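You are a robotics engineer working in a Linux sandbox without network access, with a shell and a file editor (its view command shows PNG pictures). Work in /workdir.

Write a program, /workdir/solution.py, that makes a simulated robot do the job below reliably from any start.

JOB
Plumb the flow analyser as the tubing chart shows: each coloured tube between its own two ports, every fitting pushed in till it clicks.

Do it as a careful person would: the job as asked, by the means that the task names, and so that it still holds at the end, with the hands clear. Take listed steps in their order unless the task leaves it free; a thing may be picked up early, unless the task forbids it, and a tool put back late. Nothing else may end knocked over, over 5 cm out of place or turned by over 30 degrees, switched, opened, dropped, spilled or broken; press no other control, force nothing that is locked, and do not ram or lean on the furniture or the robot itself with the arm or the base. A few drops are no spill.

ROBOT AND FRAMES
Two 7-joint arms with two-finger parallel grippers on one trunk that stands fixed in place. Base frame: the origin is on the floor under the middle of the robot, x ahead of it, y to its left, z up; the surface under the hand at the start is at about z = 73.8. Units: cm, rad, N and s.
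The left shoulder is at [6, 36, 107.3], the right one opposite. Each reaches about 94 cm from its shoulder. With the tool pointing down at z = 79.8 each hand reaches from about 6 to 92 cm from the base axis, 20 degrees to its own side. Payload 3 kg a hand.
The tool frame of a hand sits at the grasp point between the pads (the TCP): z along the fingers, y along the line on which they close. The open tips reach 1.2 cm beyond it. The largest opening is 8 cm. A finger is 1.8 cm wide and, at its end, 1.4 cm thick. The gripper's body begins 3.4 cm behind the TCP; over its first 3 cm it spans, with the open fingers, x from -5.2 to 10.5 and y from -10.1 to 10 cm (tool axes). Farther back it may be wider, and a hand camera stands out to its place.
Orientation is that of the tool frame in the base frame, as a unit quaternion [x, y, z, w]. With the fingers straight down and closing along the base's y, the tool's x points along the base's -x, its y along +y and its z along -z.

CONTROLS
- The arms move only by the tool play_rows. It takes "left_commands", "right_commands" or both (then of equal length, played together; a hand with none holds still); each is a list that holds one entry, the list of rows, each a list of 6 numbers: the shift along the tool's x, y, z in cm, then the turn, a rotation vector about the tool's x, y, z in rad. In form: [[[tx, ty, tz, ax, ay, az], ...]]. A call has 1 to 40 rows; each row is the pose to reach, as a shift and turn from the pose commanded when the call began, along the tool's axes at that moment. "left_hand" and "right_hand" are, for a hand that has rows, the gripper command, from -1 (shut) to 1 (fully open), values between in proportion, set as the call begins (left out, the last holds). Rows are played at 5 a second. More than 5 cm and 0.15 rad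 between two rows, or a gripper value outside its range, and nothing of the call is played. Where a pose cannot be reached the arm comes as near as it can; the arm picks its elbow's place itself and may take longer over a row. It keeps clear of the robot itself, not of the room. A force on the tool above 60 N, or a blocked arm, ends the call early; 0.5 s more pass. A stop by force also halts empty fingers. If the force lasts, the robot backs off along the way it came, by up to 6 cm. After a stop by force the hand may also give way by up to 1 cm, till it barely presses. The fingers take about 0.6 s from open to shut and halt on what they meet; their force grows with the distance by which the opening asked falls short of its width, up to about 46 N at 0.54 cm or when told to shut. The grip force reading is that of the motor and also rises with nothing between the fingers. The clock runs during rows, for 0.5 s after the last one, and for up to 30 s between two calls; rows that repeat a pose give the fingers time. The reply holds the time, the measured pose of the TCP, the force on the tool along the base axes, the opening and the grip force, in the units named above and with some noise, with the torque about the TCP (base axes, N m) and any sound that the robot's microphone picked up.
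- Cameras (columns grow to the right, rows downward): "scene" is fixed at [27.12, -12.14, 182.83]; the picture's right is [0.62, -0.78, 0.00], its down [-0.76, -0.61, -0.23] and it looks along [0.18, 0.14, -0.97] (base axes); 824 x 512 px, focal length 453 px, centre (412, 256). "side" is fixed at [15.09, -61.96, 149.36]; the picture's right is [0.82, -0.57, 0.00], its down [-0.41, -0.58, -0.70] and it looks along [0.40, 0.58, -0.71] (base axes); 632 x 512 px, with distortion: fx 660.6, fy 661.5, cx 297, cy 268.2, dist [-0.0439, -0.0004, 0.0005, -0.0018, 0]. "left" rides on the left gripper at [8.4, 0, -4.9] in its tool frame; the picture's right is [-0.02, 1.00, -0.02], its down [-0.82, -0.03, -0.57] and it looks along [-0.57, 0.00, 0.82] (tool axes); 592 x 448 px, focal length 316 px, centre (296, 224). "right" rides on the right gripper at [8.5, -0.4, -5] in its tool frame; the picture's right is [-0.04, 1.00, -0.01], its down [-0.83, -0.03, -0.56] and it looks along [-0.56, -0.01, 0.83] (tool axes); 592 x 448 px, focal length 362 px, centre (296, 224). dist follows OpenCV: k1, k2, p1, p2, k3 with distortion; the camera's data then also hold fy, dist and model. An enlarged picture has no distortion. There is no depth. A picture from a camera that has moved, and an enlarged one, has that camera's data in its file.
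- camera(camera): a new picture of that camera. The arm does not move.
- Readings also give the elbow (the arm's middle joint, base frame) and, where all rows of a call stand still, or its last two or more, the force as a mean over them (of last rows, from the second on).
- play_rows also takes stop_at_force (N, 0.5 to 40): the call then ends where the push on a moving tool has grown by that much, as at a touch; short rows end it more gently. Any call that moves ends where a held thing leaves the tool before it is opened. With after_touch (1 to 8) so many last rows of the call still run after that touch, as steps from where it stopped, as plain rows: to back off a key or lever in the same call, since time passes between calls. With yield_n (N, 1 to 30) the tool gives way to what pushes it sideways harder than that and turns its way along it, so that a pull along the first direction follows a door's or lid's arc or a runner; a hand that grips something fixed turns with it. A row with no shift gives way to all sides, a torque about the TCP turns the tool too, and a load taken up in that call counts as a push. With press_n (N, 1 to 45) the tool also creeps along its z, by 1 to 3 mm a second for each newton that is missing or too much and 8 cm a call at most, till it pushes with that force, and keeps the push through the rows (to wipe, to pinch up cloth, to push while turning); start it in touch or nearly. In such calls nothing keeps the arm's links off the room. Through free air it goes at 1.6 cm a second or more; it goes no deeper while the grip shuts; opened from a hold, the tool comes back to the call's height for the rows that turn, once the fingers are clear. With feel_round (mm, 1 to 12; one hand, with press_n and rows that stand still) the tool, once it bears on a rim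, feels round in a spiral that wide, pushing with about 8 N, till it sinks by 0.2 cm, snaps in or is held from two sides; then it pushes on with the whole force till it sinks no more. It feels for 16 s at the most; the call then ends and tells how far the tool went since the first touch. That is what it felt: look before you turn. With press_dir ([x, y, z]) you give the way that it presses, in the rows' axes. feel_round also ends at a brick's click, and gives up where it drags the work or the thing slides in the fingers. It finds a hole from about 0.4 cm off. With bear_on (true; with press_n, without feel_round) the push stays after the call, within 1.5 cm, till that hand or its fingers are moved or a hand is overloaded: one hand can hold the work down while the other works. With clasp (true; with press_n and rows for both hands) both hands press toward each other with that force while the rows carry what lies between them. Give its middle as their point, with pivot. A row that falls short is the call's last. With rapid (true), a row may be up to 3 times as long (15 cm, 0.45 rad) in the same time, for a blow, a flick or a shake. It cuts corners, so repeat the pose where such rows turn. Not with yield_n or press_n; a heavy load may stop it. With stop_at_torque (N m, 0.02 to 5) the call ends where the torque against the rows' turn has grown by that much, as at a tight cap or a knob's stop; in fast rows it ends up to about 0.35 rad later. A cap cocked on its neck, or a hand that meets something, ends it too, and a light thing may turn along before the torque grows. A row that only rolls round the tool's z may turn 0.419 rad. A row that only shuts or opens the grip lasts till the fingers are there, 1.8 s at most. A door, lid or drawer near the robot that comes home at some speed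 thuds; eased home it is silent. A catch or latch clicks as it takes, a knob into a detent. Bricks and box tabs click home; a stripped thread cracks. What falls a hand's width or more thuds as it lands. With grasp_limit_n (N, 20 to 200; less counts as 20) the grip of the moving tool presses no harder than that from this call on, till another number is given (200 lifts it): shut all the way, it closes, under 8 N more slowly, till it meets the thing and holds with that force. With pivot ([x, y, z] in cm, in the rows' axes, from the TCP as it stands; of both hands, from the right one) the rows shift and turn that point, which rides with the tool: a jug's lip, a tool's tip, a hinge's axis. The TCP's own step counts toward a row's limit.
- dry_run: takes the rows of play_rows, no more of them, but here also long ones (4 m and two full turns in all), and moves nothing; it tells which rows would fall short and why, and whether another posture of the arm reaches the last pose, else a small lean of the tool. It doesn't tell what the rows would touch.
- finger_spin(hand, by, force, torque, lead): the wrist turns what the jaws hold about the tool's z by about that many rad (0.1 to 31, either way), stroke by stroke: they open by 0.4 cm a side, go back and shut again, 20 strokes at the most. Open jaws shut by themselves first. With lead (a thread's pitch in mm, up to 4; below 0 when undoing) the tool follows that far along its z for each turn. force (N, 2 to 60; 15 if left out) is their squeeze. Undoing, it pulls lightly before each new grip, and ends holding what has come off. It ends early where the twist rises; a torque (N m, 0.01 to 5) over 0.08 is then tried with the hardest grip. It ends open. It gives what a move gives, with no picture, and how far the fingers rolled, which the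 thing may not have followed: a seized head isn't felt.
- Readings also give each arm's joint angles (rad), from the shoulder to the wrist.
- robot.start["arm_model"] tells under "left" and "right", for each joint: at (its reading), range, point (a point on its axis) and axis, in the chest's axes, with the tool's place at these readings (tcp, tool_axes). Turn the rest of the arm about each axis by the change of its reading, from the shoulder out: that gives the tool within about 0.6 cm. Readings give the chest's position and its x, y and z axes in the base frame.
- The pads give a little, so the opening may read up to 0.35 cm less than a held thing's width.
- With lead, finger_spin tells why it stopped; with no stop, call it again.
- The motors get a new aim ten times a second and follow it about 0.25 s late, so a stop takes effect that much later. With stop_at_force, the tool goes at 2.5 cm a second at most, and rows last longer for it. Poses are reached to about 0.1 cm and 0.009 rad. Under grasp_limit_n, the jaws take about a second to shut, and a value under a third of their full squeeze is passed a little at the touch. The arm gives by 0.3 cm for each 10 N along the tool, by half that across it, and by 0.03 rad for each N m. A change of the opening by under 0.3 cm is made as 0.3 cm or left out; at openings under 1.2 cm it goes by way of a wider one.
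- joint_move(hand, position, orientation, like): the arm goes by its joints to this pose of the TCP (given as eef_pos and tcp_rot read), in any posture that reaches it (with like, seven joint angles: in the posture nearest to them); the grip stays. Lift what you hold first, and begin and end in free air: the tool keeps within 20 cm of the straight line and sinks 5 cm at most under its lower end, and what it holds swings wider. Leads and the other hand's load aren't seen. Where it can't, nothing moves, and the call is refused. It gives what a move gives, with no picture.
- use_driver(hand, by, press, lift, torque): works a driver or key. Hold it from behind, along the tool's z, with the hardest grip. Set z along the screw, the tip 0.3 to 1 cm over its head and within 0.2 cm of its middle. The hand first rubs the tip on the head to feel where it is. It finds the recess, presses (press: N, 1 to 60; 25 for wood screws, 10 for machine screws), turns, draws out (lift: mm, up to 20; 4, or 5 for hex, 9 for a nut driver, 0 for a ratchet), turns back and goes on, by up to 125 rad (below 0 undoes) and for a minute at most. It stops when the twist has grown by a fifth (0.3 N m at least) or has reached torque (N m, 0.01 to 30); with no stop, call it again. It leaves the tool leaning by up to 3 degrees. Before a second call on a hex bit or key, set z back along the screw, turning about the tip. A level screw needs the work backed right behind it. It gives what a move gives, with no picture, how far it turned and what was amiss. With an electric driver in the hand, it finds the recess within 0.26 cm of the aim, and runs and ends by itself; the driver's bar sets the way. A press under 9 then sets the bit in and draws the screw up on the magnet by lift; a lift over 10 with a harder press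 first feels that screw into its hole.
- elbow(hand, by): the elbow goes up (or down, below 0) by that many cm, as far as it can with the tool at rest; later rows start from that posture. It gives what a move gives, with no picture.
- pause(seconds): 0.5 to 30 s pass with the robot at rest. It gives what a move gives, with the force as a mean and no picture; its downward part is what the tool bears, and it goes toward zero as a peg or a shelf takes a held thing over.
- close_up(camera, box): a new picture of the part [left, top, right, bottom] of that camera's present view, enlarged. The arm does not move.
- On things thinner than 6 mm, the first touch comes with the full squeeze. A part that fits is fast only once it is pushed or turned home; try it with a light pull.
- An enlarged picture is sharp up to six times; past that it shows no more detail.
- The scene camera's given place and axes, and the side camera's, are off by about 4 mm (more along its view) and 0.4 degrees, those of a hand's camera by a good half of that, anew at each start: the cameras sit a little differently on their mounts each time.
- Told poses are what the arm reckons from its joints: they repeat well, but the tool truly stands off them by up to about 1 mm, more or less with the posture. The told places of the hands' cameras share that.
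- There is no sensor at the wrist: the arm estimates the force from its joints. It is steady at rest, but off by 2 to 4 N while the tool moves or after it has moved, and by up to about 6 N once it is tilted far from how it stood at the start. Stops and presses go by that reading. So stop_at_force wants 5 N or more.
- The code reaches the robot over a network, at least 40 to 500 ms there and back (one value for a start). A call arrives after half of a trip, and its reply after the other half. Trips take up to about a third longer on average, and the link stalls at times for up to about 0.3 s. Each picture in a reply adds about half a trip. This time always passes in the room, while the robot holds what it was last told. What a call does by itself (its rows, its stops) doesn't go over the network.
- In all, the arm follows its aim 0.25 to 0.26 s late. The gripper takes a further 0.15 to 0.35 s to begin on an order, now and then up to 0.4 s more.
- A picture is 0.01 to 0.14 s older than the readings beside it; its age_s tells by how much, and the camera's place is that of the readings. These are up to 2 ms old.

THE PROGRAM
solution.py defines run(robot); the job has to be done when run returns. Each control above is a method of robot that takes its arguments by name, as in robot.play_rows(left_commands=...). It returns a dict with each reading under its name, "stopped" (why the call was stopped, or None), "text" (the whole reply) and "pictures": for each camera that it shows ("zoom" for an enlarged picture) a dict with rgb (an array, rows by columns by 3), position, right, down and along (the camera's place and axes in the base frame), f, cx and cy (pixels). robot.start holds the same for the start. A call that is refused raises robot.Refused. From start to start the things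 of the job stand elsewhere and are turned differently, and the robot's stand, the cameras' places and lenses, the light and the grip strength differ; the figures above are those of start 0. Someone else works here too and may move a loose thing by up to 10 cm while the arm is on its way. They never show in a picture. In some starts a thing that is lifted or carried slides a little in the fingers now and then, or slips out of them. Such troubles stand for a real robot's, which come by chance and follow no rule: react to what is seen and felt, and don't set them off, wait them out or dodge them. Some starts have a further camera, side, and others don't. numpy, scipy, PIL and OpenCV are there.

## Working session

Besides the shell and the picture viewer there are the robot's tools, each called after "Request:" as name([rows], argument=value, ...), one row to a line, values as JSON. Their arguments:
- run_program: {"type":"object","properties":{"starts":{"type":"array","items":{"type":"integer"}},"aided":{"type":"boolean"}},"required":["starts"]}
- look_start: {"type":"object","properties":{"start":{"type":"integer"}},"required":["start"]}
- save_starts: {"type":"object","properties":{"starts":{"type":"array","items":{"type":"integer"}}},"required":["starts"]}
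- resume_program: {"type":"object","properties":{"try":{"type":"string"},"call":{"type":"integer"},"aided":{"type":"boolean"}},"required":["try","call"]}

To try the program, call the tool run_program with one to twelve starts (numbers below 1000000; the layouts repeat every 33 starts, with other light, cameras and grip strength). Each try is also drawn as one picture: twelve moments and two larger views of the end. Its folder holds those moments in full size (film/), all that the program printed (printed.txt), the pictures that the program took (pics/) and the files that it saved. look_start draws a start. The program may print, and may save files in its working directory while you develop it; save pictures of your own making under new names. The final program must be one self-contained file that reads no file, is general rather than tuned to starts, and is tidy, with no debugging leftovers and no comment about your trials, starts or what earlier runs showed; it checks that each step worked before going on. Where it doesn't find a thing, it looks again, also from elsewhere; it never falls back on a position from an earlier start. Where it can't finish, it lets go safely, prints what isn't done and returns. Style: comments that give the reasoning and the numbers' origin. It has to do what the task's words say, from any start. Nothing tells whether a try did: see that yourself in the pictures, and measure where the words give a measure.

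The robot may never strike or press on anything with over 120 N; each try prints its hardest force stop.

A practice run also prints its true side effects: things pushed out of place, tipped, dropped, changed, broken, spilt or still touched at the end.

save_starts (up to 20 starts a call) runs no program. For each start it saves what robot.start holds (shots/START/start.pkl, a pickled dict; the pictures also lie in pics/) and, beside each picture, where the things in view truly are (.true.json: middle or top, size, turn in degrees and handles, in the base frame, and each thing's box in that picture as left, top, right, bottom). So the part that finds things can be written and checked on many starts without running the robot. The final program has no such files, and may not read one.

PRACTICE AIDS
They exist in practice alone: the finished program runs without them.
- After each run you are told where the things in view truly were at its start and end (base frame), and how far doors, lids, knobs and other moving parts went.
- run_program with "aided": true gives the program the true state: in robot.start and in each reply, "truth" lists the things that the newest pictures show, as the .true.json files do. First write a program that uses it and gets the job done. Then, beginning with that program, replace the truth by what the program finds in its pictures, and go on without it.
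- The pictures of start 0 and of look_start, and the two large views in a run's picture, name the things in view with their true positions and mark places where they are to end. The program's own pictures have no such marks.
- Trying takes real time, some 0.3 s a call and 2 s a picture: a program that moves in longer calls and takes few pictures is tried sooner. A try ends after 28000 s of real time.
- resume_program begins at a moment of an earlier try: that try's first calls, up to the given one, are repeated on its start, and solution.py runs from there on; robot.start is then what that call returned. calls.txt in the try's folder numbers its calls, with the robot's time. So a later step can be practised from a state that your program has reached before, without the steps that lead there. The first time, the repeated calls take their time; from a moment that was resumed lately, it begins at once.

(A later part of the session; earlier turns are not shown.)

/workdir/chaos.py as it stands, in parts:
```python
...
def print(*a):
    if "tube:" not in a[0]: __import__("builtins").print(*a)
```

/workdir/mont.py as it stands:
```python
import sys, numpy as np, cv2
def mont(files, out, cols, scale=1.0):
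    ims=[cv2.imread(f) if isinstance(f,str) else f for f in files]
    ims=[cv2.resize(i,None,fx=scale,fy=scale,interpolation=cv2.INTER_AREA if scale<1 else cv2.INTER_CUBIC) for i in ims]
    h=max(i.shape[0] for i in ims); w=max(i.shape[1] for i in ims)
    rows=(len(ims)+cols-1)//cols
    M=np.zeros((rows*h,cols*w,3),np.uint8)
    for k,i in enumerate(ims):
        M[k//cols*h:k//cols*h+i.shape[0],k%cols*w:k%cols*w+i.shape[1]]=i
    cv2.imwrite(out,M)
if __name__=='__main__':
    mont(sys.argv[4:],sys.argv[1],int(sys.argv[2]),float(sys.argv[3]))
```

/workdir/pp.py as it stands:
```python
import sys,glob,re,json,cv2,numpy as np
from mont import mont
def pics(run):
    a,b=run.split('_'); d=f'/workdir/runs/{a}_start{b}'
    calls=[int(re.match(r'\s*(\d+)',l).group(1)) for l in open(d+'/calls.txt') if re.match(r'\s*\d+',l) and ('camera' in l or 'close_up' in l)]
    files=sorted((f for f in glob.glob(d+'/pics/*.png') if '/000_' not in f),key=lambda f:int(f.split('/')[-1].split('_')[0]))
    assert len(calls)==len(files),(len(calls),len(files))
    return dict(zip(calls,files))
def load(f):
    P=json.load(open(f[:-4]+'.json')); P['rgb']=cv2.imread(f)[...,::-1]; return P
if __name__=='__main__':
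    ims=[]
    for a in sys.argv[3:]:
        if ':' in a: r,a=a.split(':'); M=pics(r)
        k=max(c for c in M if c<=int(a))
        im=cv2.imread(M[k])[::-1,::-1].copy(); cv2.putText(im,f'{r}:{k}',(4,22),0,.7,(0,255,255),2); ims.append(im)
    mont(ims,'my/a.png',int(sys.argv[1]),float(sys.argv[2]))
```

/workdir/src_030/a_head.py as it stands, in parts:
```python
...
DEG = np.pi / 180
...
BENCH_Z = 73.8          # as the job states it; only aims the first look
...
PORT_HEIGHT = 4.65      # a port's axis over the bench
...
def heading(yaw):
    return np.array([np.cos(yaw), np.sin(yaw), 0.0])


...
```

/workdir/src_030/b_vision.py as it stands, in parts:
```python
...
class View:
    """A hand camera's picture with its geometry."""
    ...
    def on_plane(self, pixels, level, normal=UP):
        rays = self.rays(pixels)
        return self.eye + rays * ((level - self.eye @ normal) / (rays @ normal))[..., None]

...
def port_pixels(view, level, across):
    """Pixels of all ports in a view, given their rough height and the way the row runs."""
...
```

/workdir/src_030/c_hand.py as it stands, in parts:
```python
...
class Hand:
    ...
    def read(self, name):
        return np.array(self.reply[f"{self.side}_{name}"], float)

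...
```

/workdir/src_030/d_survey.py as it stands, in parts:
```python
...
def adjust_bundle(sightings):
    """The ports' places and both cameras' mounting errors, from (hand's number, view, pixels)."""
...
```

Request:
run_program(starts=[20,21,22,23,24,25,26,27,28,29,30,31], aided=false)

```text
start 20: the program ran to its end; ended at 891 s after 480 calls; force stops 0; side effects: none; picture: runs/031_start20/film.png
truly, at the start (base frame, cm): red analyser tube middle [63.3, 4.8, 75.0]; red tube fitting middle [72.7, 11.0, 75.4], turned -79.0 degrees; red tube fitting middle [74.4, 2.7, 75.4], turned -79.0 degrees; blue analyser tube middle [58.8, -36.5, 75.0]; blue tube fitting middle [65.2, -27.1, 75.4], turned -56.0 degrees; blue tube fitting middle [69.9, -34.1, 75.4], turned -56.0 degrees; yellow analyser tube middle [55.5, 18.1, 75.0]; yellow tube fitting middle [66.5, 20.3, 75.4], turned -100.0 degrees; yellow tube fitting middle [65.0, 12.1, 75.4], turned -100.0 degrees; green analyser tube middle [46.5, -30.1, 74.9]; green tube fitting middle [57.1, -26.3, 75.4], turned -92.0 degrees; green tube fitting middle [56.9, -34.7, 75.4], turned -92.0 degrees; purple analyser tube middle [56.0, -6.5, 75.0]; purple tube fitting middle [67.0, -3.8, 75.4], turned -98.0 degrees; purple tube fitting middle [65.8, -12.1, 75.4], turned -98.0 degrees
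truly, at the end (base frame, cm): red analyser tube middle [71.6, 8.1, 76.9]; red tube fitting middle [80.6, 19.5, 79.4], turned -94.0 degrees; red tube fitting middle [78.7, -4.8, 79.4], turned -95.0 degrees; blue analyser tube middle [69.9, 8.3, 77.1]; blue tube fitting middle [80.2, 14.4, 79.4], turned -94.0 degrees; blue tube fitting middle [79.0, -0.1, 79.4], turned -95.0 degrees; yellow analyser tube middle [69.8, 0.7, 76.9]; yellow tube fitting middle [79.8, 9.3, 79.4], turned -94.0 degrees; yellow tube fitting middle [78.3, -9.5, 79.4], turned -95.0 degrees; green analyser tube middle [67.4, -18.7, 77.1]; green tube fitting middle [77.8, -14.9, 79.4], turned -95.0 degrees; green tube fitting middle [77.1, -24.7, 79.4], turned -95.0 degrees; purple analyser tube middle [66.2, -35.1, 77.0]; purple tube fitting middle [76.6, -30.2, 79.4], turned -94.0 degrees; purple tube fitting middle [75.7, -41.4, 79.4], turned -95.0 degrees
All ten fittings are home.

start 21: the program ran to its end; ended at 835 s after 464 calls; force stops 0; side effects: none; picture: runs/031_start21/film.png
truly, at the start (base frame, cm): red analyser tube middle [55.7, 23.9, 74.2]; red tube fitting middle [65.3, 29.8, 74.6], turned -81.0 degrees; red tube fitting middle [66.6, 21.5, 74.6], turned -81.0 degrees; blue analyser tube middle [56.7, -9.2, 74.2]; blue tube fitting middle [65.6, -2.4, 74.6], turned -75.0 degrees; blue tube fitting middle [67.9, -10.5, 74.6], turned -75.0 degrees; yellow analyser tube middle [62.8, 38.3, 74.2]; yellow tube fitting middle [73.9, 40.0, 74.6], turned -103.0 degrees; yellow tube fitting middle [72.0, 31.8, 74.6], turned -103.0 degrees; green analyser tube middle [59.1, -29.7, 74.2]; green tube fitting middle [64.9, -20.1, 74.6], turned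 -53.0 degrees; green tube fitting middle [69.9, -26.8, 74.6], turned -53.0 degrees; purple analyser tube middle [62.7, -2.7, 74.3]; purple tube fitting middle [73.0, 1.9, 74.6], turned -89.0 degrees; purple tube fitting middle [73.2, -6.5, 74.6], turned -89.0 degrees
truly, at the end (base frame, cm): red analyser tube middle [69.7, 27.9, 76.1]; red tube fitting middle [77.4, 40.2, 78.5], turned -87.0 degrees; red tube fitting middle [78.2, 15.9, 78.5], turned -89.0 degrees; blue analyser tube middle [68.1, 27.7, 76.1]; blue tube fitting middle [77.6, 35.3, 78.5], turned -88.0 degrees; blue tube fitting middle [78.1, 20.5, 78.5], turned -88.0 degrees; yellow analyser tube middle [68.9, 20.2, 76.0]; yellow tube fitting middle [77.7, 30.3, 78.5], turned -88.0 degrees; yellow tube fitting middle [78.4, 11.3, 78.5], turned -89.0 degrees; green analyser tube middle [68.7, 0.2, 76.2]; green tube fitting middle [78.5, 6.1, 78.5], turned -88.0 degrees; green tube fitting middle [78.8, -4.0, 78.5], turned -88.0 degrees; purple analyser tube middle [69.3, -15.3, 76.2]; purple tube fitting middle [79.0, -9.4, 78.5], turned -88.0 degrees; purple tube fitting middle [79.4, -20.7, 78.5], turned -88.0 degrees
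All ten fittings are home.

start 22: the program ran to its end; ended at 900 s after 458 calls; force stops 0; side effects: none; picture: runs/031_start22/film.png
truly, at the start (base frame, cm): red analyser tube middle [48.5, 20.5, 74.7]; red tube fitting middle [59.6, 19.7, 75.1], turned -113.0 degrees; red tube fitting middle [56.9, 14.4, 75.1], turned -105.0 degrees; blue analyser tube middle [52.2, -17.9, 74.7]; blue tube fitting middle [59.1, -10.4, 75.1], turned -55.0 degrees; blue tube fitting middle [63.9, -17.2, 75.1], turned -55.0 degrees; yellow analyser tube middle [54.4, 29.5, 74.7]; yellow tube fitting middle [62.9, 36.8, 75.1], turned -73.0 degrees; yellow tube fitting middle [65.5, 28.8, 75.1], turned -71.0 degrees; green analyser tube middle [41.1, -22.9, 74.7]; green tube fitting middle [52.1, -25.2, 75.1], turned -124.0 degrees; green tube fitting middle [47.4, -32.2, 75.1], turned -124.0 degrees; purple analyser tube middle [51.6, 6.7, 74.7]; purple tube fitting middle [62.5, 4.4, 75.1], turned -124.0 degrees; purple tube fitting middle [57.8, -2.6, 75.1], turned -124.0 degrees
truly, at the end (base frame, cm): red analyser tube middle [62.8, 21.2, 76.6]; red tube fitting middle [71.7, 32.7, 78.9], turned -94.0 degrees; red tube fitting middle [69.9, 8.5, 78.9], turned -95.0 degrees; blue analyser tube middle [61.5, 22.6, 76.6]; blue tube fitting middle [71.4, 27.8, 78.9], turned -94.0 degrees; blue tube fitting middle [70.2, 12.9, 78.8], turned -93.0 degrees; yellow analyser tube middle [61.2, 14.3, 76.5]; yellow tube fitting middle [71.0, 23.0, 78.9], turned -94.0 degrees; yellow tube fitting middle [69.6, 3.9, 78.9], turned -95.0 degrees; green analyser tube middle [58.9, -5.7, 76.6]; green tube fitting middle [69.2, -1.1, 78.9], turned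 -94.0 degrees; green tube fitting middle [68.4, -11.4, 78.9], turned -94.0 degrees; purple analyser tube middle [57.7, -21.3, 76.7]; purple tube fitting middle [68.0, -16.7, 78.9], turned -94.0 degrees; purple tube fitting middle [67.2, -28.0, 78.9], turned -94.0 degrees
All ten fittings are home.

start 23: the program ran to its end; ended at 975 s after 466 calls; force stops 0; side effects: none; picture: runs/031_start23/film.png
truly, at the start (base frame, cm): red analyser tube middle [44.6, 21.0, 73.9]; red tube fitting middle [55.9, 21.8, 74.3], turned -107.0 degrees; red tube fitting middle [53.4, 13.9, 74.3], turned -109.0 degrees; blue analyser tube middle [51.8, -8.6, 73.8]; blue tube fitting middle [60.2, -1.2, 74.3], turned -69.0 degrees; blue tube fitting middle [63.2, -9.1, 74.3], turned -69.0 degrees; yellow analyser tube middle [47.1, 37.2, 73.8]; yellow tube fitting middle [58.4, 38.3, 74.3], turned -106.0 degrees; yellow tube fitting middle [56.0, 30.2, 74.3], turned -106.0 degrees; green analyser tube middle [50.5, -19.3, 73.9]; green tube fitting middle [56.6, -9.6, 74.3], turned -53.0 degrees; green tube fitting middle [61.5, -16.8, 74.3], turned -55.0 degrees; purple analyser tube middle [53.1, 16.6, 73.8]; purple tube fitting middle [64.2, 14.6, 74.3], turned -122.0 degrees; purple tube fitting middle [59.8, 7.5, 74.3], turned -122.0 degrees
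truly, at the end (base frame, cm): red analyser tube middle [60.0, 26.3, 75.8]; red tube fitting middle [67.2, 38.9, 78.3], turned -86.0 degrees; red tube fitting middle [68.7, 14.5, 78.3], turned -86.0 degrees; blue analyser tube middle [58.3, 25.8, 75.9]; blue tube fitting middle [67.6, 33.7, 78.3], turned -86.0 degrees; blue tube fitting middle [68.4, 19.2, 78.3], turned -86.0 degrees; yellow analyser tube middle [59.2, 18.6, 75.9]; yellow tube fitting middle [67.9, 28.5, 78.3], turned -86.0 degrees; yellow tube fitting middle [69.0, 9.7, 78.3], turned -86.0 degrees; green analyser tube middle [59.7, -1.5, 75.9]; green tube fitting middle [69.3, 4.3, 78.4], turned -87.0 degrees; green tube fitting middle [69.9, -5.4, 78.4], turned -86.0 degrees; purple analyser tube middle [60.6, -17.1, 75.9]; purple tube fitting middle [70.3, -11.0, 78.3], turned -86.0 degrees; purple tube fitting middle [71.0, -22.2, 78.3], turned -87.0 degrees
All ten fittings are home.

start 24: the program ran to its end; ended at 912 s after 461 calls; force stops 0; side effects: none; picture: runs/031_start24/film.png
truly, at the start (base frame, cm): red analyser tube middle [59.0, 11.4, 74.9]; red tube fitting middle [70.0, 13.3, 75.3], turned -102.0 degrees; red tube fitting middle [68.2, 5.1, 75.3], turned -102.0 degrees; blue analyser tube middle [55.4, -7.4, 74.9]; blue tube fitting middle [65.7, -3.1, 75.3], turned -90.0 degrees; blue tube fitting middle [65.8, -11.5, 75.3], turned -90.0 degrees; yellow analyser tube middle [60.4, 39.2, 74.9]; yellow tube fitting middle [71.2, 36.2, 75.3], turned -128.0 degrees; yellow tube fitting middle [66.0, 29.5, 75.3], turned -128.0 degrees; green analyser tube middle [48.8, -32.8, 74.9]; green tube fitting middle [55.0, -23.5, 75.3], turned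 -56.0 degrees; green tube fitting middle [59.7, -30.5, 75.3], turned -56.0 degrees; purple analyser tube middle [51.2, 6.1, 75.1]; purple tube fitting middle [60.7, 12.0, 75.4], turned -80.0 degrees; purple tube fitting middle [62.1, 3.7, 75.3], turned -80.0 degrees
truly, at the end (base frame, cm): red analyser tube middle [66.6, 23.7, 77.0]; red tube fitting middle [74.4, 35.9, 79.1], turned -88.0 degrees; red tube fitting middle [75.1, 11.6, 79.1], turned -89.0 degrees; blue analyser tube middle [65.1, 23.4, 76.8]; blue tube fitting middle [74.6, 31.1, 79.1], turned -88.0 degrees; blue tube fitting middle [75.0, 16.0, 79.1], turned -89.0 degrees; yellow analyser tube middle [65.8, 16.4, 76.7]; yellow tube fitting middle [74.7, 26.2, 79.1], turned -88.0 degrees; yellow tube fitting middle [75.2, 7.1, 79.1], turned -89.0 degrees; green analyser tube middle [65.6, -3.6, 76.9]; green tube fitting middle [75.3, 2.1, 79.1], turned -88.0 degrees; green tube fitting middle [75.6, -8.3, 79.1], turned -88.0 degrees; purple analyser tube middle [66.0, -19.4, 76.9]; purple tube fitting middle [75.8, -13.5, 79.1], turned -88.0 degrees; purple tube fitting middle [76.1, -24.9, 79.1], turned -88.0 degrees
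All ten fittings are home.

start 25: the program ran to its end; ended at 876 s after 465 calls; force stops 0; side effects: none; picture: runs/031_start25/film.png
truly, at the start (base frame, cm): red analyser tube middle [56.5, -0.5, 74.5]; red tube fitting middle [67.3, 2.8, 74.9], turned -95.0 degrees; red tube fitting middle [66.5, -5.6, 74.9], turned -95.0 degrees; blue analyser tube middle [50.8, -25.6, 74.5]; blue tube fitting middle [61.7, -28.3, 74.9], turned -126.0 degrees; blue tube fitting middle [56.8, -35.1, 74.9], turned -126.0 degrees; yellow analyser tube middle [46.5, 13.7, 74.5]; yellow tube fitting middle [56.3, 19.3, 74.9], turned -82.0 degrees; yellow tube fitting middle [57.4, 10.9, 74.9], turned -82.0 degrees; green analyser tube middle [48.3, -38.6, 74.5]; green tube fitting middle [59.3, -40.7, 74.9], turned -123.0 degrees; green tube fitting middle [54.7, -47.8, 74.9], turned -123.0 degrees; purple analyser tube middle [56.1, -14.9, 74.5]; purple tube fitting middle [66.6, -10.9, 74.9], turned -91.0 degrees; purple tube fitting middle [66.4, -19.3, 74.9], turned -91.0 degrees
truly, at the end (base frame, cm): red analyser tube middle [64.9, 4.6, 76.3]; red tube fitting middle [73.7, 16.2, 78.8], turned -93.0 degrees; red tube fitting middle [72.1, -8.2, 78.9], turned -94.0 degrees; blue analyser tube middle [63.2, 4.4, 76.5]; blue tube fitting middle [73.4, 11.1, 78.9], turned -93.0 degrees; blue tube fitting middle [72.4, -3.5, 78.9], turned -94.0 degrees; yellow analyser tube middle [63.1, -2.7, 76.5]; yellow tube fitting middle [73.0, 6.1, 78.9], turned -94.0 degrees; yellow tube fitting middle [71.7, -12.8, 78.8], turned -94.0 degrees; green analyser tube middle [61.1, -22.6, 76.5]; green tube fitting middle [71.4, -18.1, 78.9],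 turned -93.0 degrees; green tube fitting middle [70.7, -28.0, 78.9], turned -94.0 degrees; purple analyser tube middle [60.0, -38.3, 76.5]; purple tube fitting middle [70.3, -33.5, 78.9], turned -94.0 degrees; purple tube fitting middle [69.6, -44.7, 78.9], turned -94.0 degrees; amber link tube middle [68.3, 66.8, 77.0], turned -94.0 degrees
yellow tube: the right arm stopped short
All ten fittings are home.

start 26: the program ran to its end; ended at 995 s after 482 calls; force stops 0; side effects: none; picture: runs/031_start26/film.png
truly, at the start (base frame, cm): red analyser tube middle [57.4, 19.8, 75.3]; red tube fitting middle [68.4, 17.5, 75.6], turned -124.0 degrees; red tube fitting middle [63.7, 10.5, 75.6], turned -124.0 degrees; blue analyser tube middle [49.0, -11.2, 75.2]; blue tube fitting middle [60.1, -13.0, 75.6], turned -121.0 degrees; blue tube fitting middle [55.7, -20.2, 75.6], turned -121.0 degrees; yellow analyser tube middle [55.5, 24.9, 75.2]; yellow tube fitting middle [65.4, 30.2, 75.6], turned -84.0 degrees; yellow tube fitting middle [66.3, 21.8, 75.6], turned -84.0 degrees; green analyser tube middle [58.0, -27.8, 75.2]; green tube fitting middle [67.8, -22.2, 75.6], turned -82.0 degrees; green tube fitting middle [68.9, -30.5, 75.6], turned -82.0 degrees; purple analyser tube middle [59.1, 8.6, 75.3]; purple tube fitting middle [70.0, 8.3, 75.6], turned -113.0 degrees; purple tube fitting middle [66.8, 0.5, 75.6], turned -113.0 degrees
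truly, at the end (base frame, cm): red analyser tube middle [65.3, 15.7, 77.1]; red tube fitting middle [73.1, 28.0, 79.5], turned -88.0 degrees; red tube fitting middle [73.6, 3.6, 79.5], turned -90.0 degrees; blue analyser tube middle [63.6, 15.4, 77.2]; blue tube fitting middle [73.2, 23.0, 79.5], turned -89.0 degrees; blue tube fitting middle [73.5, 8.2, 79.5], turned -89.0 degrees; yellow analyser tube middle [64.3, 8.4, 77.1]; yellow tube fitting middle [73.3, 18.0, 79.5], turned -88.0 degrees; yellow tube fitting middle [73.7, -1.0, 79.5], turned -90.0 degrees; green analyser tube middle [63.9, -11.6, 77.2]; green tube fitting middle [73.8, -6.1, 79.5], turned -88.0 degrees; green tube fitting middle [73.9, -16.3, 79.5], turned -89.0 degrees; purple analyser tube middle [64.3, -27.3, 77.3]; purple tube fitting middle [74.1, -21.6, 79.5], turned -90.0 degrees; purple tube fitting middle [74.3, -33.0, 79.5], turned -89.0 degrees
All ten fittings are home.

start 27: the program ran to its end; ended at 129 s after 87 calls; force stops 0; side effects: none; picture: runs/031_start27/film.png
truly, at the start (base frame, cm): red analyser tube middle [60.2, 27.7, 74.3]; red tube fitting middle [70.0, 33.4, 74.7], turned -84.0 degrees; red tube fitting middle [70.9, 25.1, 74.7], turned -84.0 degrees; blue analyser tube middle [56.9, -11.8, 74.3]; blue tube fitting middle [67.0, -7.0, 74.7], turned -87.0 degrees; blue tube fitting middle [67.5, -15.4, 74.7], turned -87.0 degrees; yellow analyser tube middle [42.6, 33.4, 74.2]; yellow tube fitting middle [52.4, 38.8, 74.7], turned -83.0 degrees; yellow tube fitting middle [53.4, 30.5, 74.7], turned -83.0 degrees; green analyser tube middle [67.8, -35.5, 74.3]; green tube fitting middle [75.4, -27.1, 74.7], turned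 -64.0 degrees; green tube fitting middle [79.0, -34.6, 74.7], turned -64.0 degrees; purple analyser tube middle [57.7, 17.0, 74.3]; purple tube fitting middle [68.7, 19.3, 74.7], turned -101.0 degrees; purple tube fitting middle [67.2, 11.0, 74.7], turned -101.0 degrees
truly, at the end (base frame, cm): red analyser tube middle [60.2, 27.7, 74.3]; red tube fitting middle [70.0, 33.4, 74.7], turned -84.0 degrees; red tube fitting middle [70.9, 25.1, 74.7], turned -84.0 degrees; blue analyser tube middle [56.9, -11.8, 74.3]; blue tube fitting middle [67.0, -7.0, 74.7], turned -87.0 degrees; blue tube fitting middle [67.5, -15.4, 74.7], turned -87.0 degrees; yellow analyser tube middle [42.6, 33.4, 74.2]; yellow tube fitting middle [52.4, 38.8, 74.7], turned -83.0 degrees; yellow tube fitting middle [53.4, 30.5, 74.7], turned -83.0 degrees; green analyser tube middle [67.8, -35.5, 74.3]; green tube fitting middle [75.4, -27.1, 74.7], turned -64.0 degrees; green tube fitting middle [79.0, -34.6, 74.7], turned -64.0 degrees; purple analyser tube middle [57.7, 17.0, 74.3]; purple tube fitting middle [68.7, 19.3, 74.7], turned -101.0 degrees; purple tube fitting middle [67.2, 11.0, 74.7], turned -101.0 degrees
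No tube is plumbed: the ten ports weren't found.

start 28: the program ran to its end; ended at 821 s after 458 calls; force stops 0; side effects: none; picture: runs/031_start28/film.png
truly, at the start (base frame, cm): red analyser tube middle [46.8, 19.3, 74.2]; red tube fitting middle [57.9, 20.8, 74.6], turned -104.0 degrees; red tube fitting middle [55.8, 12.7, 74.6], turned -104.0 degrees; blue analyser tube middle [51.1, -20.0, 74.2]; blue tube fitting middle [59.9, -13.1, 74.6], turned -74.0 degrees; blue tube fitting middle [62.2, -21.1, 74.6], turned -74.0 degrees; yellow analyser tube middle [51.6, 40.0, 74.2]; yellow tube fitting middle [62.5, 37.2, 74.6], turned -126.0 degrees; yellow tube fitting middle [57.5, 30.5, 74.6], turned -126.0 degrees; green analyser tube middle [46.9, -36.0, 74.2]; green tube fitting middle [55.2, -28.4, 74.6], turned -70.0 degrees; green tube fitting middle [58.1, -36.3, 74.6], turned -70.0 degrees; purple analyser tube middle [45.5, 4.1, 74.2]; purple tube fitting middle [56.6, 6.0, 74.6], turned -102.0 degrees; purple tube fitting middle [54.8, -2.2, 74.6], turned -102.0 degrees; tubing chart middle [90.9, 0.7, 91.1], turned -95.0 degrees
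truly, at the end (base frame, cm): red analyser tube middle [60.1, 18.9, 76.1]; red tube fitting middle [68.5, 30.7, 78.5], turned -91.0 degrees; red tube fitting middle [67.8, 6.3, 78.5], turned -92.0 degrees; blue analyser tube middle [58.5, 18.6, 76.1]; blue tube fitting middle [68.3, 25.7, 78.5], turned -91.0 degrees; blue tube fitting middle [67.9, 10.9, 78.5], turned -92.0 degrees; yellow analyser tube middle [58.6, 11.7, 76.5]; yellow tube fitting middle [68.2, 20.7, 78.5], turned -91.0 degrees; yellow tube fitting middle [67.7, 1.7, 78.5], turned -92.0 degrees; green analyser tube middle [57.4, -8.6, 76.5]; green tube fitting middle [67.5, -3.4, 78.6], turned -92.0 degrees; green tube fitting middle [67.2, -13.6, 78.6], turned -91.0 degrees; purple analyser tube middle [57.0, -24.2, 76.3]; purple tube fitting middle [67.1, -18.9, 78.5], turned -92.0 degrees; purple tube fitting middle [66.7, -30.3, 78.6], turned -91.0 degrees
All ten fittings are home.

start 29: the program ran to its end; ended at 813 s after 459 calls; force stops 0; side effects: none; picture: runs/031_start29/film.png
truly, at the start (base frame, cm): red analyser tube middle [55.7, 13.0, 73.9]; red tube fitting middle [66.5, 12.2, 74.3], turned -116.0 degrees; red tube fitting middle [64.2, 6.1, 74.3], turned -109.0 degrees; blue analyser tube middle [48.6, -8.0, 74.0]; blue tube fitting middle [58.9, -3.6, 74.3], turned -88.0 degrees; blue tube fitting middle [59.1, -12.0, 74.3], turned -89.0 degrees; yellow analyser tube middle [65.2, 19.7, 73.9]; yellow tube fitting middle [76.3, 21.4, 74.3], turned -103.0 degrees; yellow tube fitting middle [74.5, 13.2, 74.3], turned -104.0 degrees; green analyser tube middle [54.5, -23.0, 73.9]; green tube fitting middle [65.3, -20.0, 74.3], turned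 -96.0 degrees; green tube fitting middle [64.5, -28.3, 74.3], turned -96.0 degrees; purple analyser tube middle [54.3, -2.8, 73.9]; purple tube fitting middle [65.2, 0.0, 74.3], turned -98.0 degrees; purple tube fitting middle [64.1, -8.3, 74.3], turned -98.0 degrees
truly, at the end (base frame, cm): red analyser tube middle [70.7, 14.3, 75.9]; red tube fitting middle [79.5, 26.1, 78.3], turned -93.0 degrees; red tube fitting middle [78.1, 1.8, 78.3], turned -95.0 degrees; blue analyser tube middle [69.1, 14.5, 75.9]; blue tube fitting middle [79.2, 21.1, 78.3], turned -93.0 degrees; blue tube fitting middle [78.4, 6.4, 78.3], turned -95.0 degrees; yellow analyser tube middle [69.2, 7.2, 75.9]; yellow tube fitting middle [78.9, 16.0, 78.3], turned -93.0 degrees; yellow tube fitting middle [77.8, -2.9, 78.3], turned -94.0 degrees; green analyser tube middle [67.2, -12.1, 75.9]; green tube fitting middle [77.5, -8.1, 78.3], turned -94.0 degrees; green tube fitting middle [76.9, -18.2, 78.3], turned -94.0 degrees; purple analyser tube middle [66.3, -28.7, 75.9]; purple tube fitting middle [76.6, -23.6, 78.2], turned -93.0 degrees; purple tube fitting middle [75.9, -34.8, 78.3], turned -93.0 degrees
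All ten fittings are home.

start 30: the program ran to its end; ended at 906 s after 456 calls; force stops 0; side effects: none; picture: runs/031_start30/film.png
truly, at the start (base frame, cm): red analyser tube middle [46.7, 19.8, 74.6]; red tube fitting middle [57.9, 19.4, 75.0], turned -114.0 degrees; red tube fitting middle [54.5, 11.7, 75.0], turned -114.0 degrees; blue analyser tube middle [46.1, -9.3, 74.6]; blue tube fitting middle [57.3, -8.4, 75.0], turned -108.0 degrees; blue tube fitting middle [54.8, -16.4, 75.0], turned -108.0 degrees; yellow analyser tube middle [47.0, 40.5, 74.6]; yellow tube fitting middle [58.0, 38.1, 75.0], turned -124.0 degrees; yellow tube fitting middle [53.3, 31.2, 75.0], turned -124.0 degrees; green analyser tube middle [55.6, -19.4, 74.6]; green tube fitting middle [66.8, -20.3, 75.0], turned -116.0 degrees; green tube fitting middle [63.0, -27.8, 75.0], turned -116.0 degrees; purple analyser tube middle [55.8, 1.2, 74.6]; purple tube fitting middle [66.3, 5.2, 75.0], turned -91.0 degrees; purple tube fitting middle [66.2, -3.2, 75.0], turned -91.0 degrees
truly, at the end (base frame, cm): red analyser tube middle [62.7, 22.5, 76.5]; red tube fitting middle [70.9, 34.4, 78.9], turned -90.0 degrees; red tube fitting middle [70.5, 10.1, 78.9], turned -91.0 degrees; blue analyser tube middle [61.0, 22.3, 76.5]; blue tube fitting middle [70.9, 29.5, 78.9], turned -91.0 degrees; blue tube fitting middle [70.6, 14.6, 78.9], turned -91.0 degrees; yellow analyser tube middle [61.2, 15.3, 76.9]; yellow tube fitting middle [70.7, 24.5, 78.9], turned -91.0 degrees; yellow tube fitting middle [70.4, 5.5, 78.9], turned -91.0 degrees; green analyser tube middle [60.2, -4.5, 76.6]; green tube fitting middle [70.3, 0.3, 78.9], turned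 -91.0 degrees; green tube fitting middle [70.0, -9.9, 78.9], turned -91.0 degrees; purple analyser tube middle [59.9, -20.6, 76.6]; purple tube fitting middle [69.9, -15.2, 78.9], turned -91.0 degrees; purple tube fitting middle [69.7, -26.5, 78.9], turned -91.0 degrees
All ten fittings are home.

start 31: the program ran to its end; ended at 872 s after 472 calls; force stops 0; side effects: none; picture: runs/031_start31/film.png
truly, at the start (base frame, cm): red analyser tube middle [45.4, 19.5, 75.2]; red tube fitting middle [56.7, 19.0, 75.6], turned -114.0 degrees; red tube fitting middle [53.2, 11.4, 75.6], turned -114.0 degrees; blue analyser tube middle [55.6, -17.3, 75.2]; blue tube fitting middle [63.7, -9.5, 75.6], turned -68.0 degrees; blue tube fitting middle [66.8, -17.3, 75.6], turned -68.0 degrees; yellow analyser tube middle [49.1, 32.4, 75.2]; yellow tube fitting middle [55.9, 41.4, 75.6], turned -59.0 degrees; yellow tube fitting middle [60.3, 34.2, 75.6], turned -59.0 degrees; green analyser tube middle [49.6, -27.1, 75.2]; green tube fitting middle [60.9, -27.9, 75.6], turned -116.0 degrees; green tube fitting middle [57.2, -35.5, 75.6], turned -116.0 degrees; purple analyser tube middle [53.2, -5.6, 75.2]; purple tube fitting middle [60.1, 3.3, 75.6], turned -60.0 degrees; purple tube fitting middle [64.3, -3.9, 75.6], turned -60.0 degrees
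truly, at the end (base frame, cm): red analyser tube middle [60.8, 20.3, 77.2]; red tube fitting middle [67.3, 33.3, 79.7], turned -82.0 degrees; red tube fitting middle [70.2, 9.0, 79.7], turned -83.0 degrees; blue analyser tube middle [59.1, 19.7, 77.2]; blue tube fitting middle [67.9, 28.2, 79.6], turned -83.0 degrees; blue tube fitting middle [69.7, 13.8, 79.6], turned -84.0 degrees; yellow analyser tube middle [60.3, 12.7, 77.6]; yellow tube fitting middle [68.5, 23.1, 79.7], turned -83.0 degrees; yellow tube fitting middle [70.8, 4.3, 79.6], turned -83.0 degrees; green analyser tube middle [62.1, -7.4, 77.4]; green tube fitting middle [71.4, -1.0, 79.7], turned -83.0 degrees; green tube fitting middle [72.6, -10.7, 79.7], turned -83.0 degrees; purple analyser tube middle [64.0, -22.7, 77.4]; purple tube fitting middle [73.3, -16.2, 79.7], turned -83.0 degrees; purple tube fitting middle [74.6, -27.4, 79.7], turned -83.0 degrees
All ten fittings are home.
```

```bash
cd /workdir && cat > t13.py <<'E'
import sys
exec(''.join(open(f'src/{n}.py').read() for n in ('a_head','b_vision','c_hand','d_survey')))
from mont import mont
from pp import pics,load
np.set_printoptions(precision=1,suppress=True,linewidth=200)
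def dbg(*a): print(*a)
M=pics(sys.argv[1]); ims=[]; level=BENCH_Z+PORT_HEIGHT; S=[]
for k in list(M)[:int(sys.argv[2])]:
    v=View(load(M[k]),np.zeros(6)); px=port_pixels(v,level,heading(90*DEG)); P=v.on_plane(px,level)
    S.append((int('right' in M[k]),v,px))
    print(k,M[k][-9:],P[np.argsort(-P[:,1])][:,:2].round(1).tolist())
    im=v.rgb[...,::-1].copy()
    for p in px: cv2.circle(im,tuple(p.astype(int)),12,(0,0,255),1)
    ims.append(im[::-1,::-1].copy())
print(adjust_bundle(S))
mont(ims[:9],'my/a.png',3,.8)
E
python3 t13.py 031_27 24
```

```text
3 _left.png [[73.0, 39.0], [73.4, 34.0], [73.9, 29.0], [74.8, 19.3], [75.2, 14.7], [75.6, 10.2], [76.0, 5.1], [76.9, -4.8], [77.4, -10.1], [78.4, -21.1]]
6 right.png [[75.0, 30.3], [75.9, 20.3], [76.4, 15.5], [76.9, 10.8], [77.4, 5.5], [78.3, -4.8], [78.9, -10.3], [80.0, -21.9]]
10 _left.png [[72.9, 38.7], [73.4, 33.8], [73.9, 28.8], [74.8, 19.0], [75.2, 14.4]]
14 _left.png [[73.0, 38.8], [73.4, 33.9], [73.9, 28.9], [74.8, 19.2], [75.2, 14.6], [75.6, 10.1]]
17 _left.png [[73.5, 33.9], [74.0, 29.0], [74.9, 19.2], [75.4, 14.6], [75.8, 10.1], [76.3, 4.9], [77.2, -5.0]]
21 right.png [[78.1, -5.2], [78.6, -10.7], [79.7, -22.5]]
25 right.png [[76.9, 11.0], [77.4, 5.5], [78.5, -5.1], [79.0, -10.7], [80.1, -22.6]]
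28 right.png [[74.6, 30.4], [75.6, 20.3], [76.1, 15.5], [76.5, 10.7], [77.1, 5.4], [78.1, -5.1], [78.7, -10.7]]
31 _left.png [[73.0, 38.9], [73.5, 34.0], [74.0, 29.0], [74.9, 19.2], [75.3, 14.7], [75.7, 10.1], [76.2, 5.0], [77.1, -5.0], [77.6, -10.2]]
34 right.png [[75.8, 20.3], [76.3, 15.6], [76.7, 10.8], [77.2, 5.5], [78.2, -4.8], [78.8, -10.3], [79.9, -21.9]]
38 _left.png [[72.9, 38.7], [73.4, 33.7], [73.9, 28.7]]
42 _left.png [[72.9, 38.8], [73.4, 33.8], [73.8, 28.9], [74.7, 19.2], [75.1, 14.7]]
45 _left.png [[73.1, 38.9], [73.5, 33.9], [74.0, 29.0], [74.9, 19.2], [75.3, 14.7], [75.8, 10.1], [76.2, 5.0]]
49 right.png [[78.1, -4.8], [78.6, -10.4], [79.7, -22.1]]
53 right.png [[77.4, 6.0], [78.4, -4.6], [79.0, -10.3], [80.1, -22.2]]
56 right.png [[75.6, 20.7], [76.0, 15.9], [76.5, 11.1], [77.0, 5.8], [78.1, -4.8], [78.6, -10.3], [79.8, -22.1]]
59 _left.png [[72.9, 39.0], [73.3, 34.0], [73.8, 29.1], [74.7, 19.4], [75.1, 14.8], [75.4, 10.3], [75.9, 5.2], [76.8, -4.7], [77.3, -9.9], [78.3, -21.0]]
62 right.png [[74.9, 30.1], [75.9, 20.1], [76.4, 15.4], [76.8, 10.7], [77.3, 5.4], [78.3, -4.9], [78.9, -10.4], [80.0, -21.9]]
66 _left.png [[72.9, 38.7], [73.4, 33.7], [73.8, 28.8], [74.8, 19.0], [75.2, 14.4], [75.6, 9.9]]
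72 _left.png [[73.5, 33.9], [73.9, 28.9], [74.8, 19.2], [75.2, 14.6], [75.6, 10.1], [76.1, 5.0]]
75 _left.png [[74.1, 29.0], [75.0, 19.2], [75.4, 14.6], [75.9, 10.1], [76.3, 4.9], [77.3, -5.1], [77.8, -10.4]]
79 right.png [[76.6, 10.4], [77.1, 5.1], [78.1, -5.4], [78.6, -11.0], [79.8, -22.6]]
83 right.png [[76.0, 20.3], [76.4, 15.5], [76.9, 10.6], [77.4, 5.2], [78.4, -5.4], [79.0, -11.1], [80.1, -22.9]]
86 right.png [[74.1, 35.3], [74.6, 30.2], [75.6, 20.0], [76.1, 15.3], [76.5, 10.5], [77.1, 5.1], [78.1, -5.4], [78.6, -10.9]]
None
```

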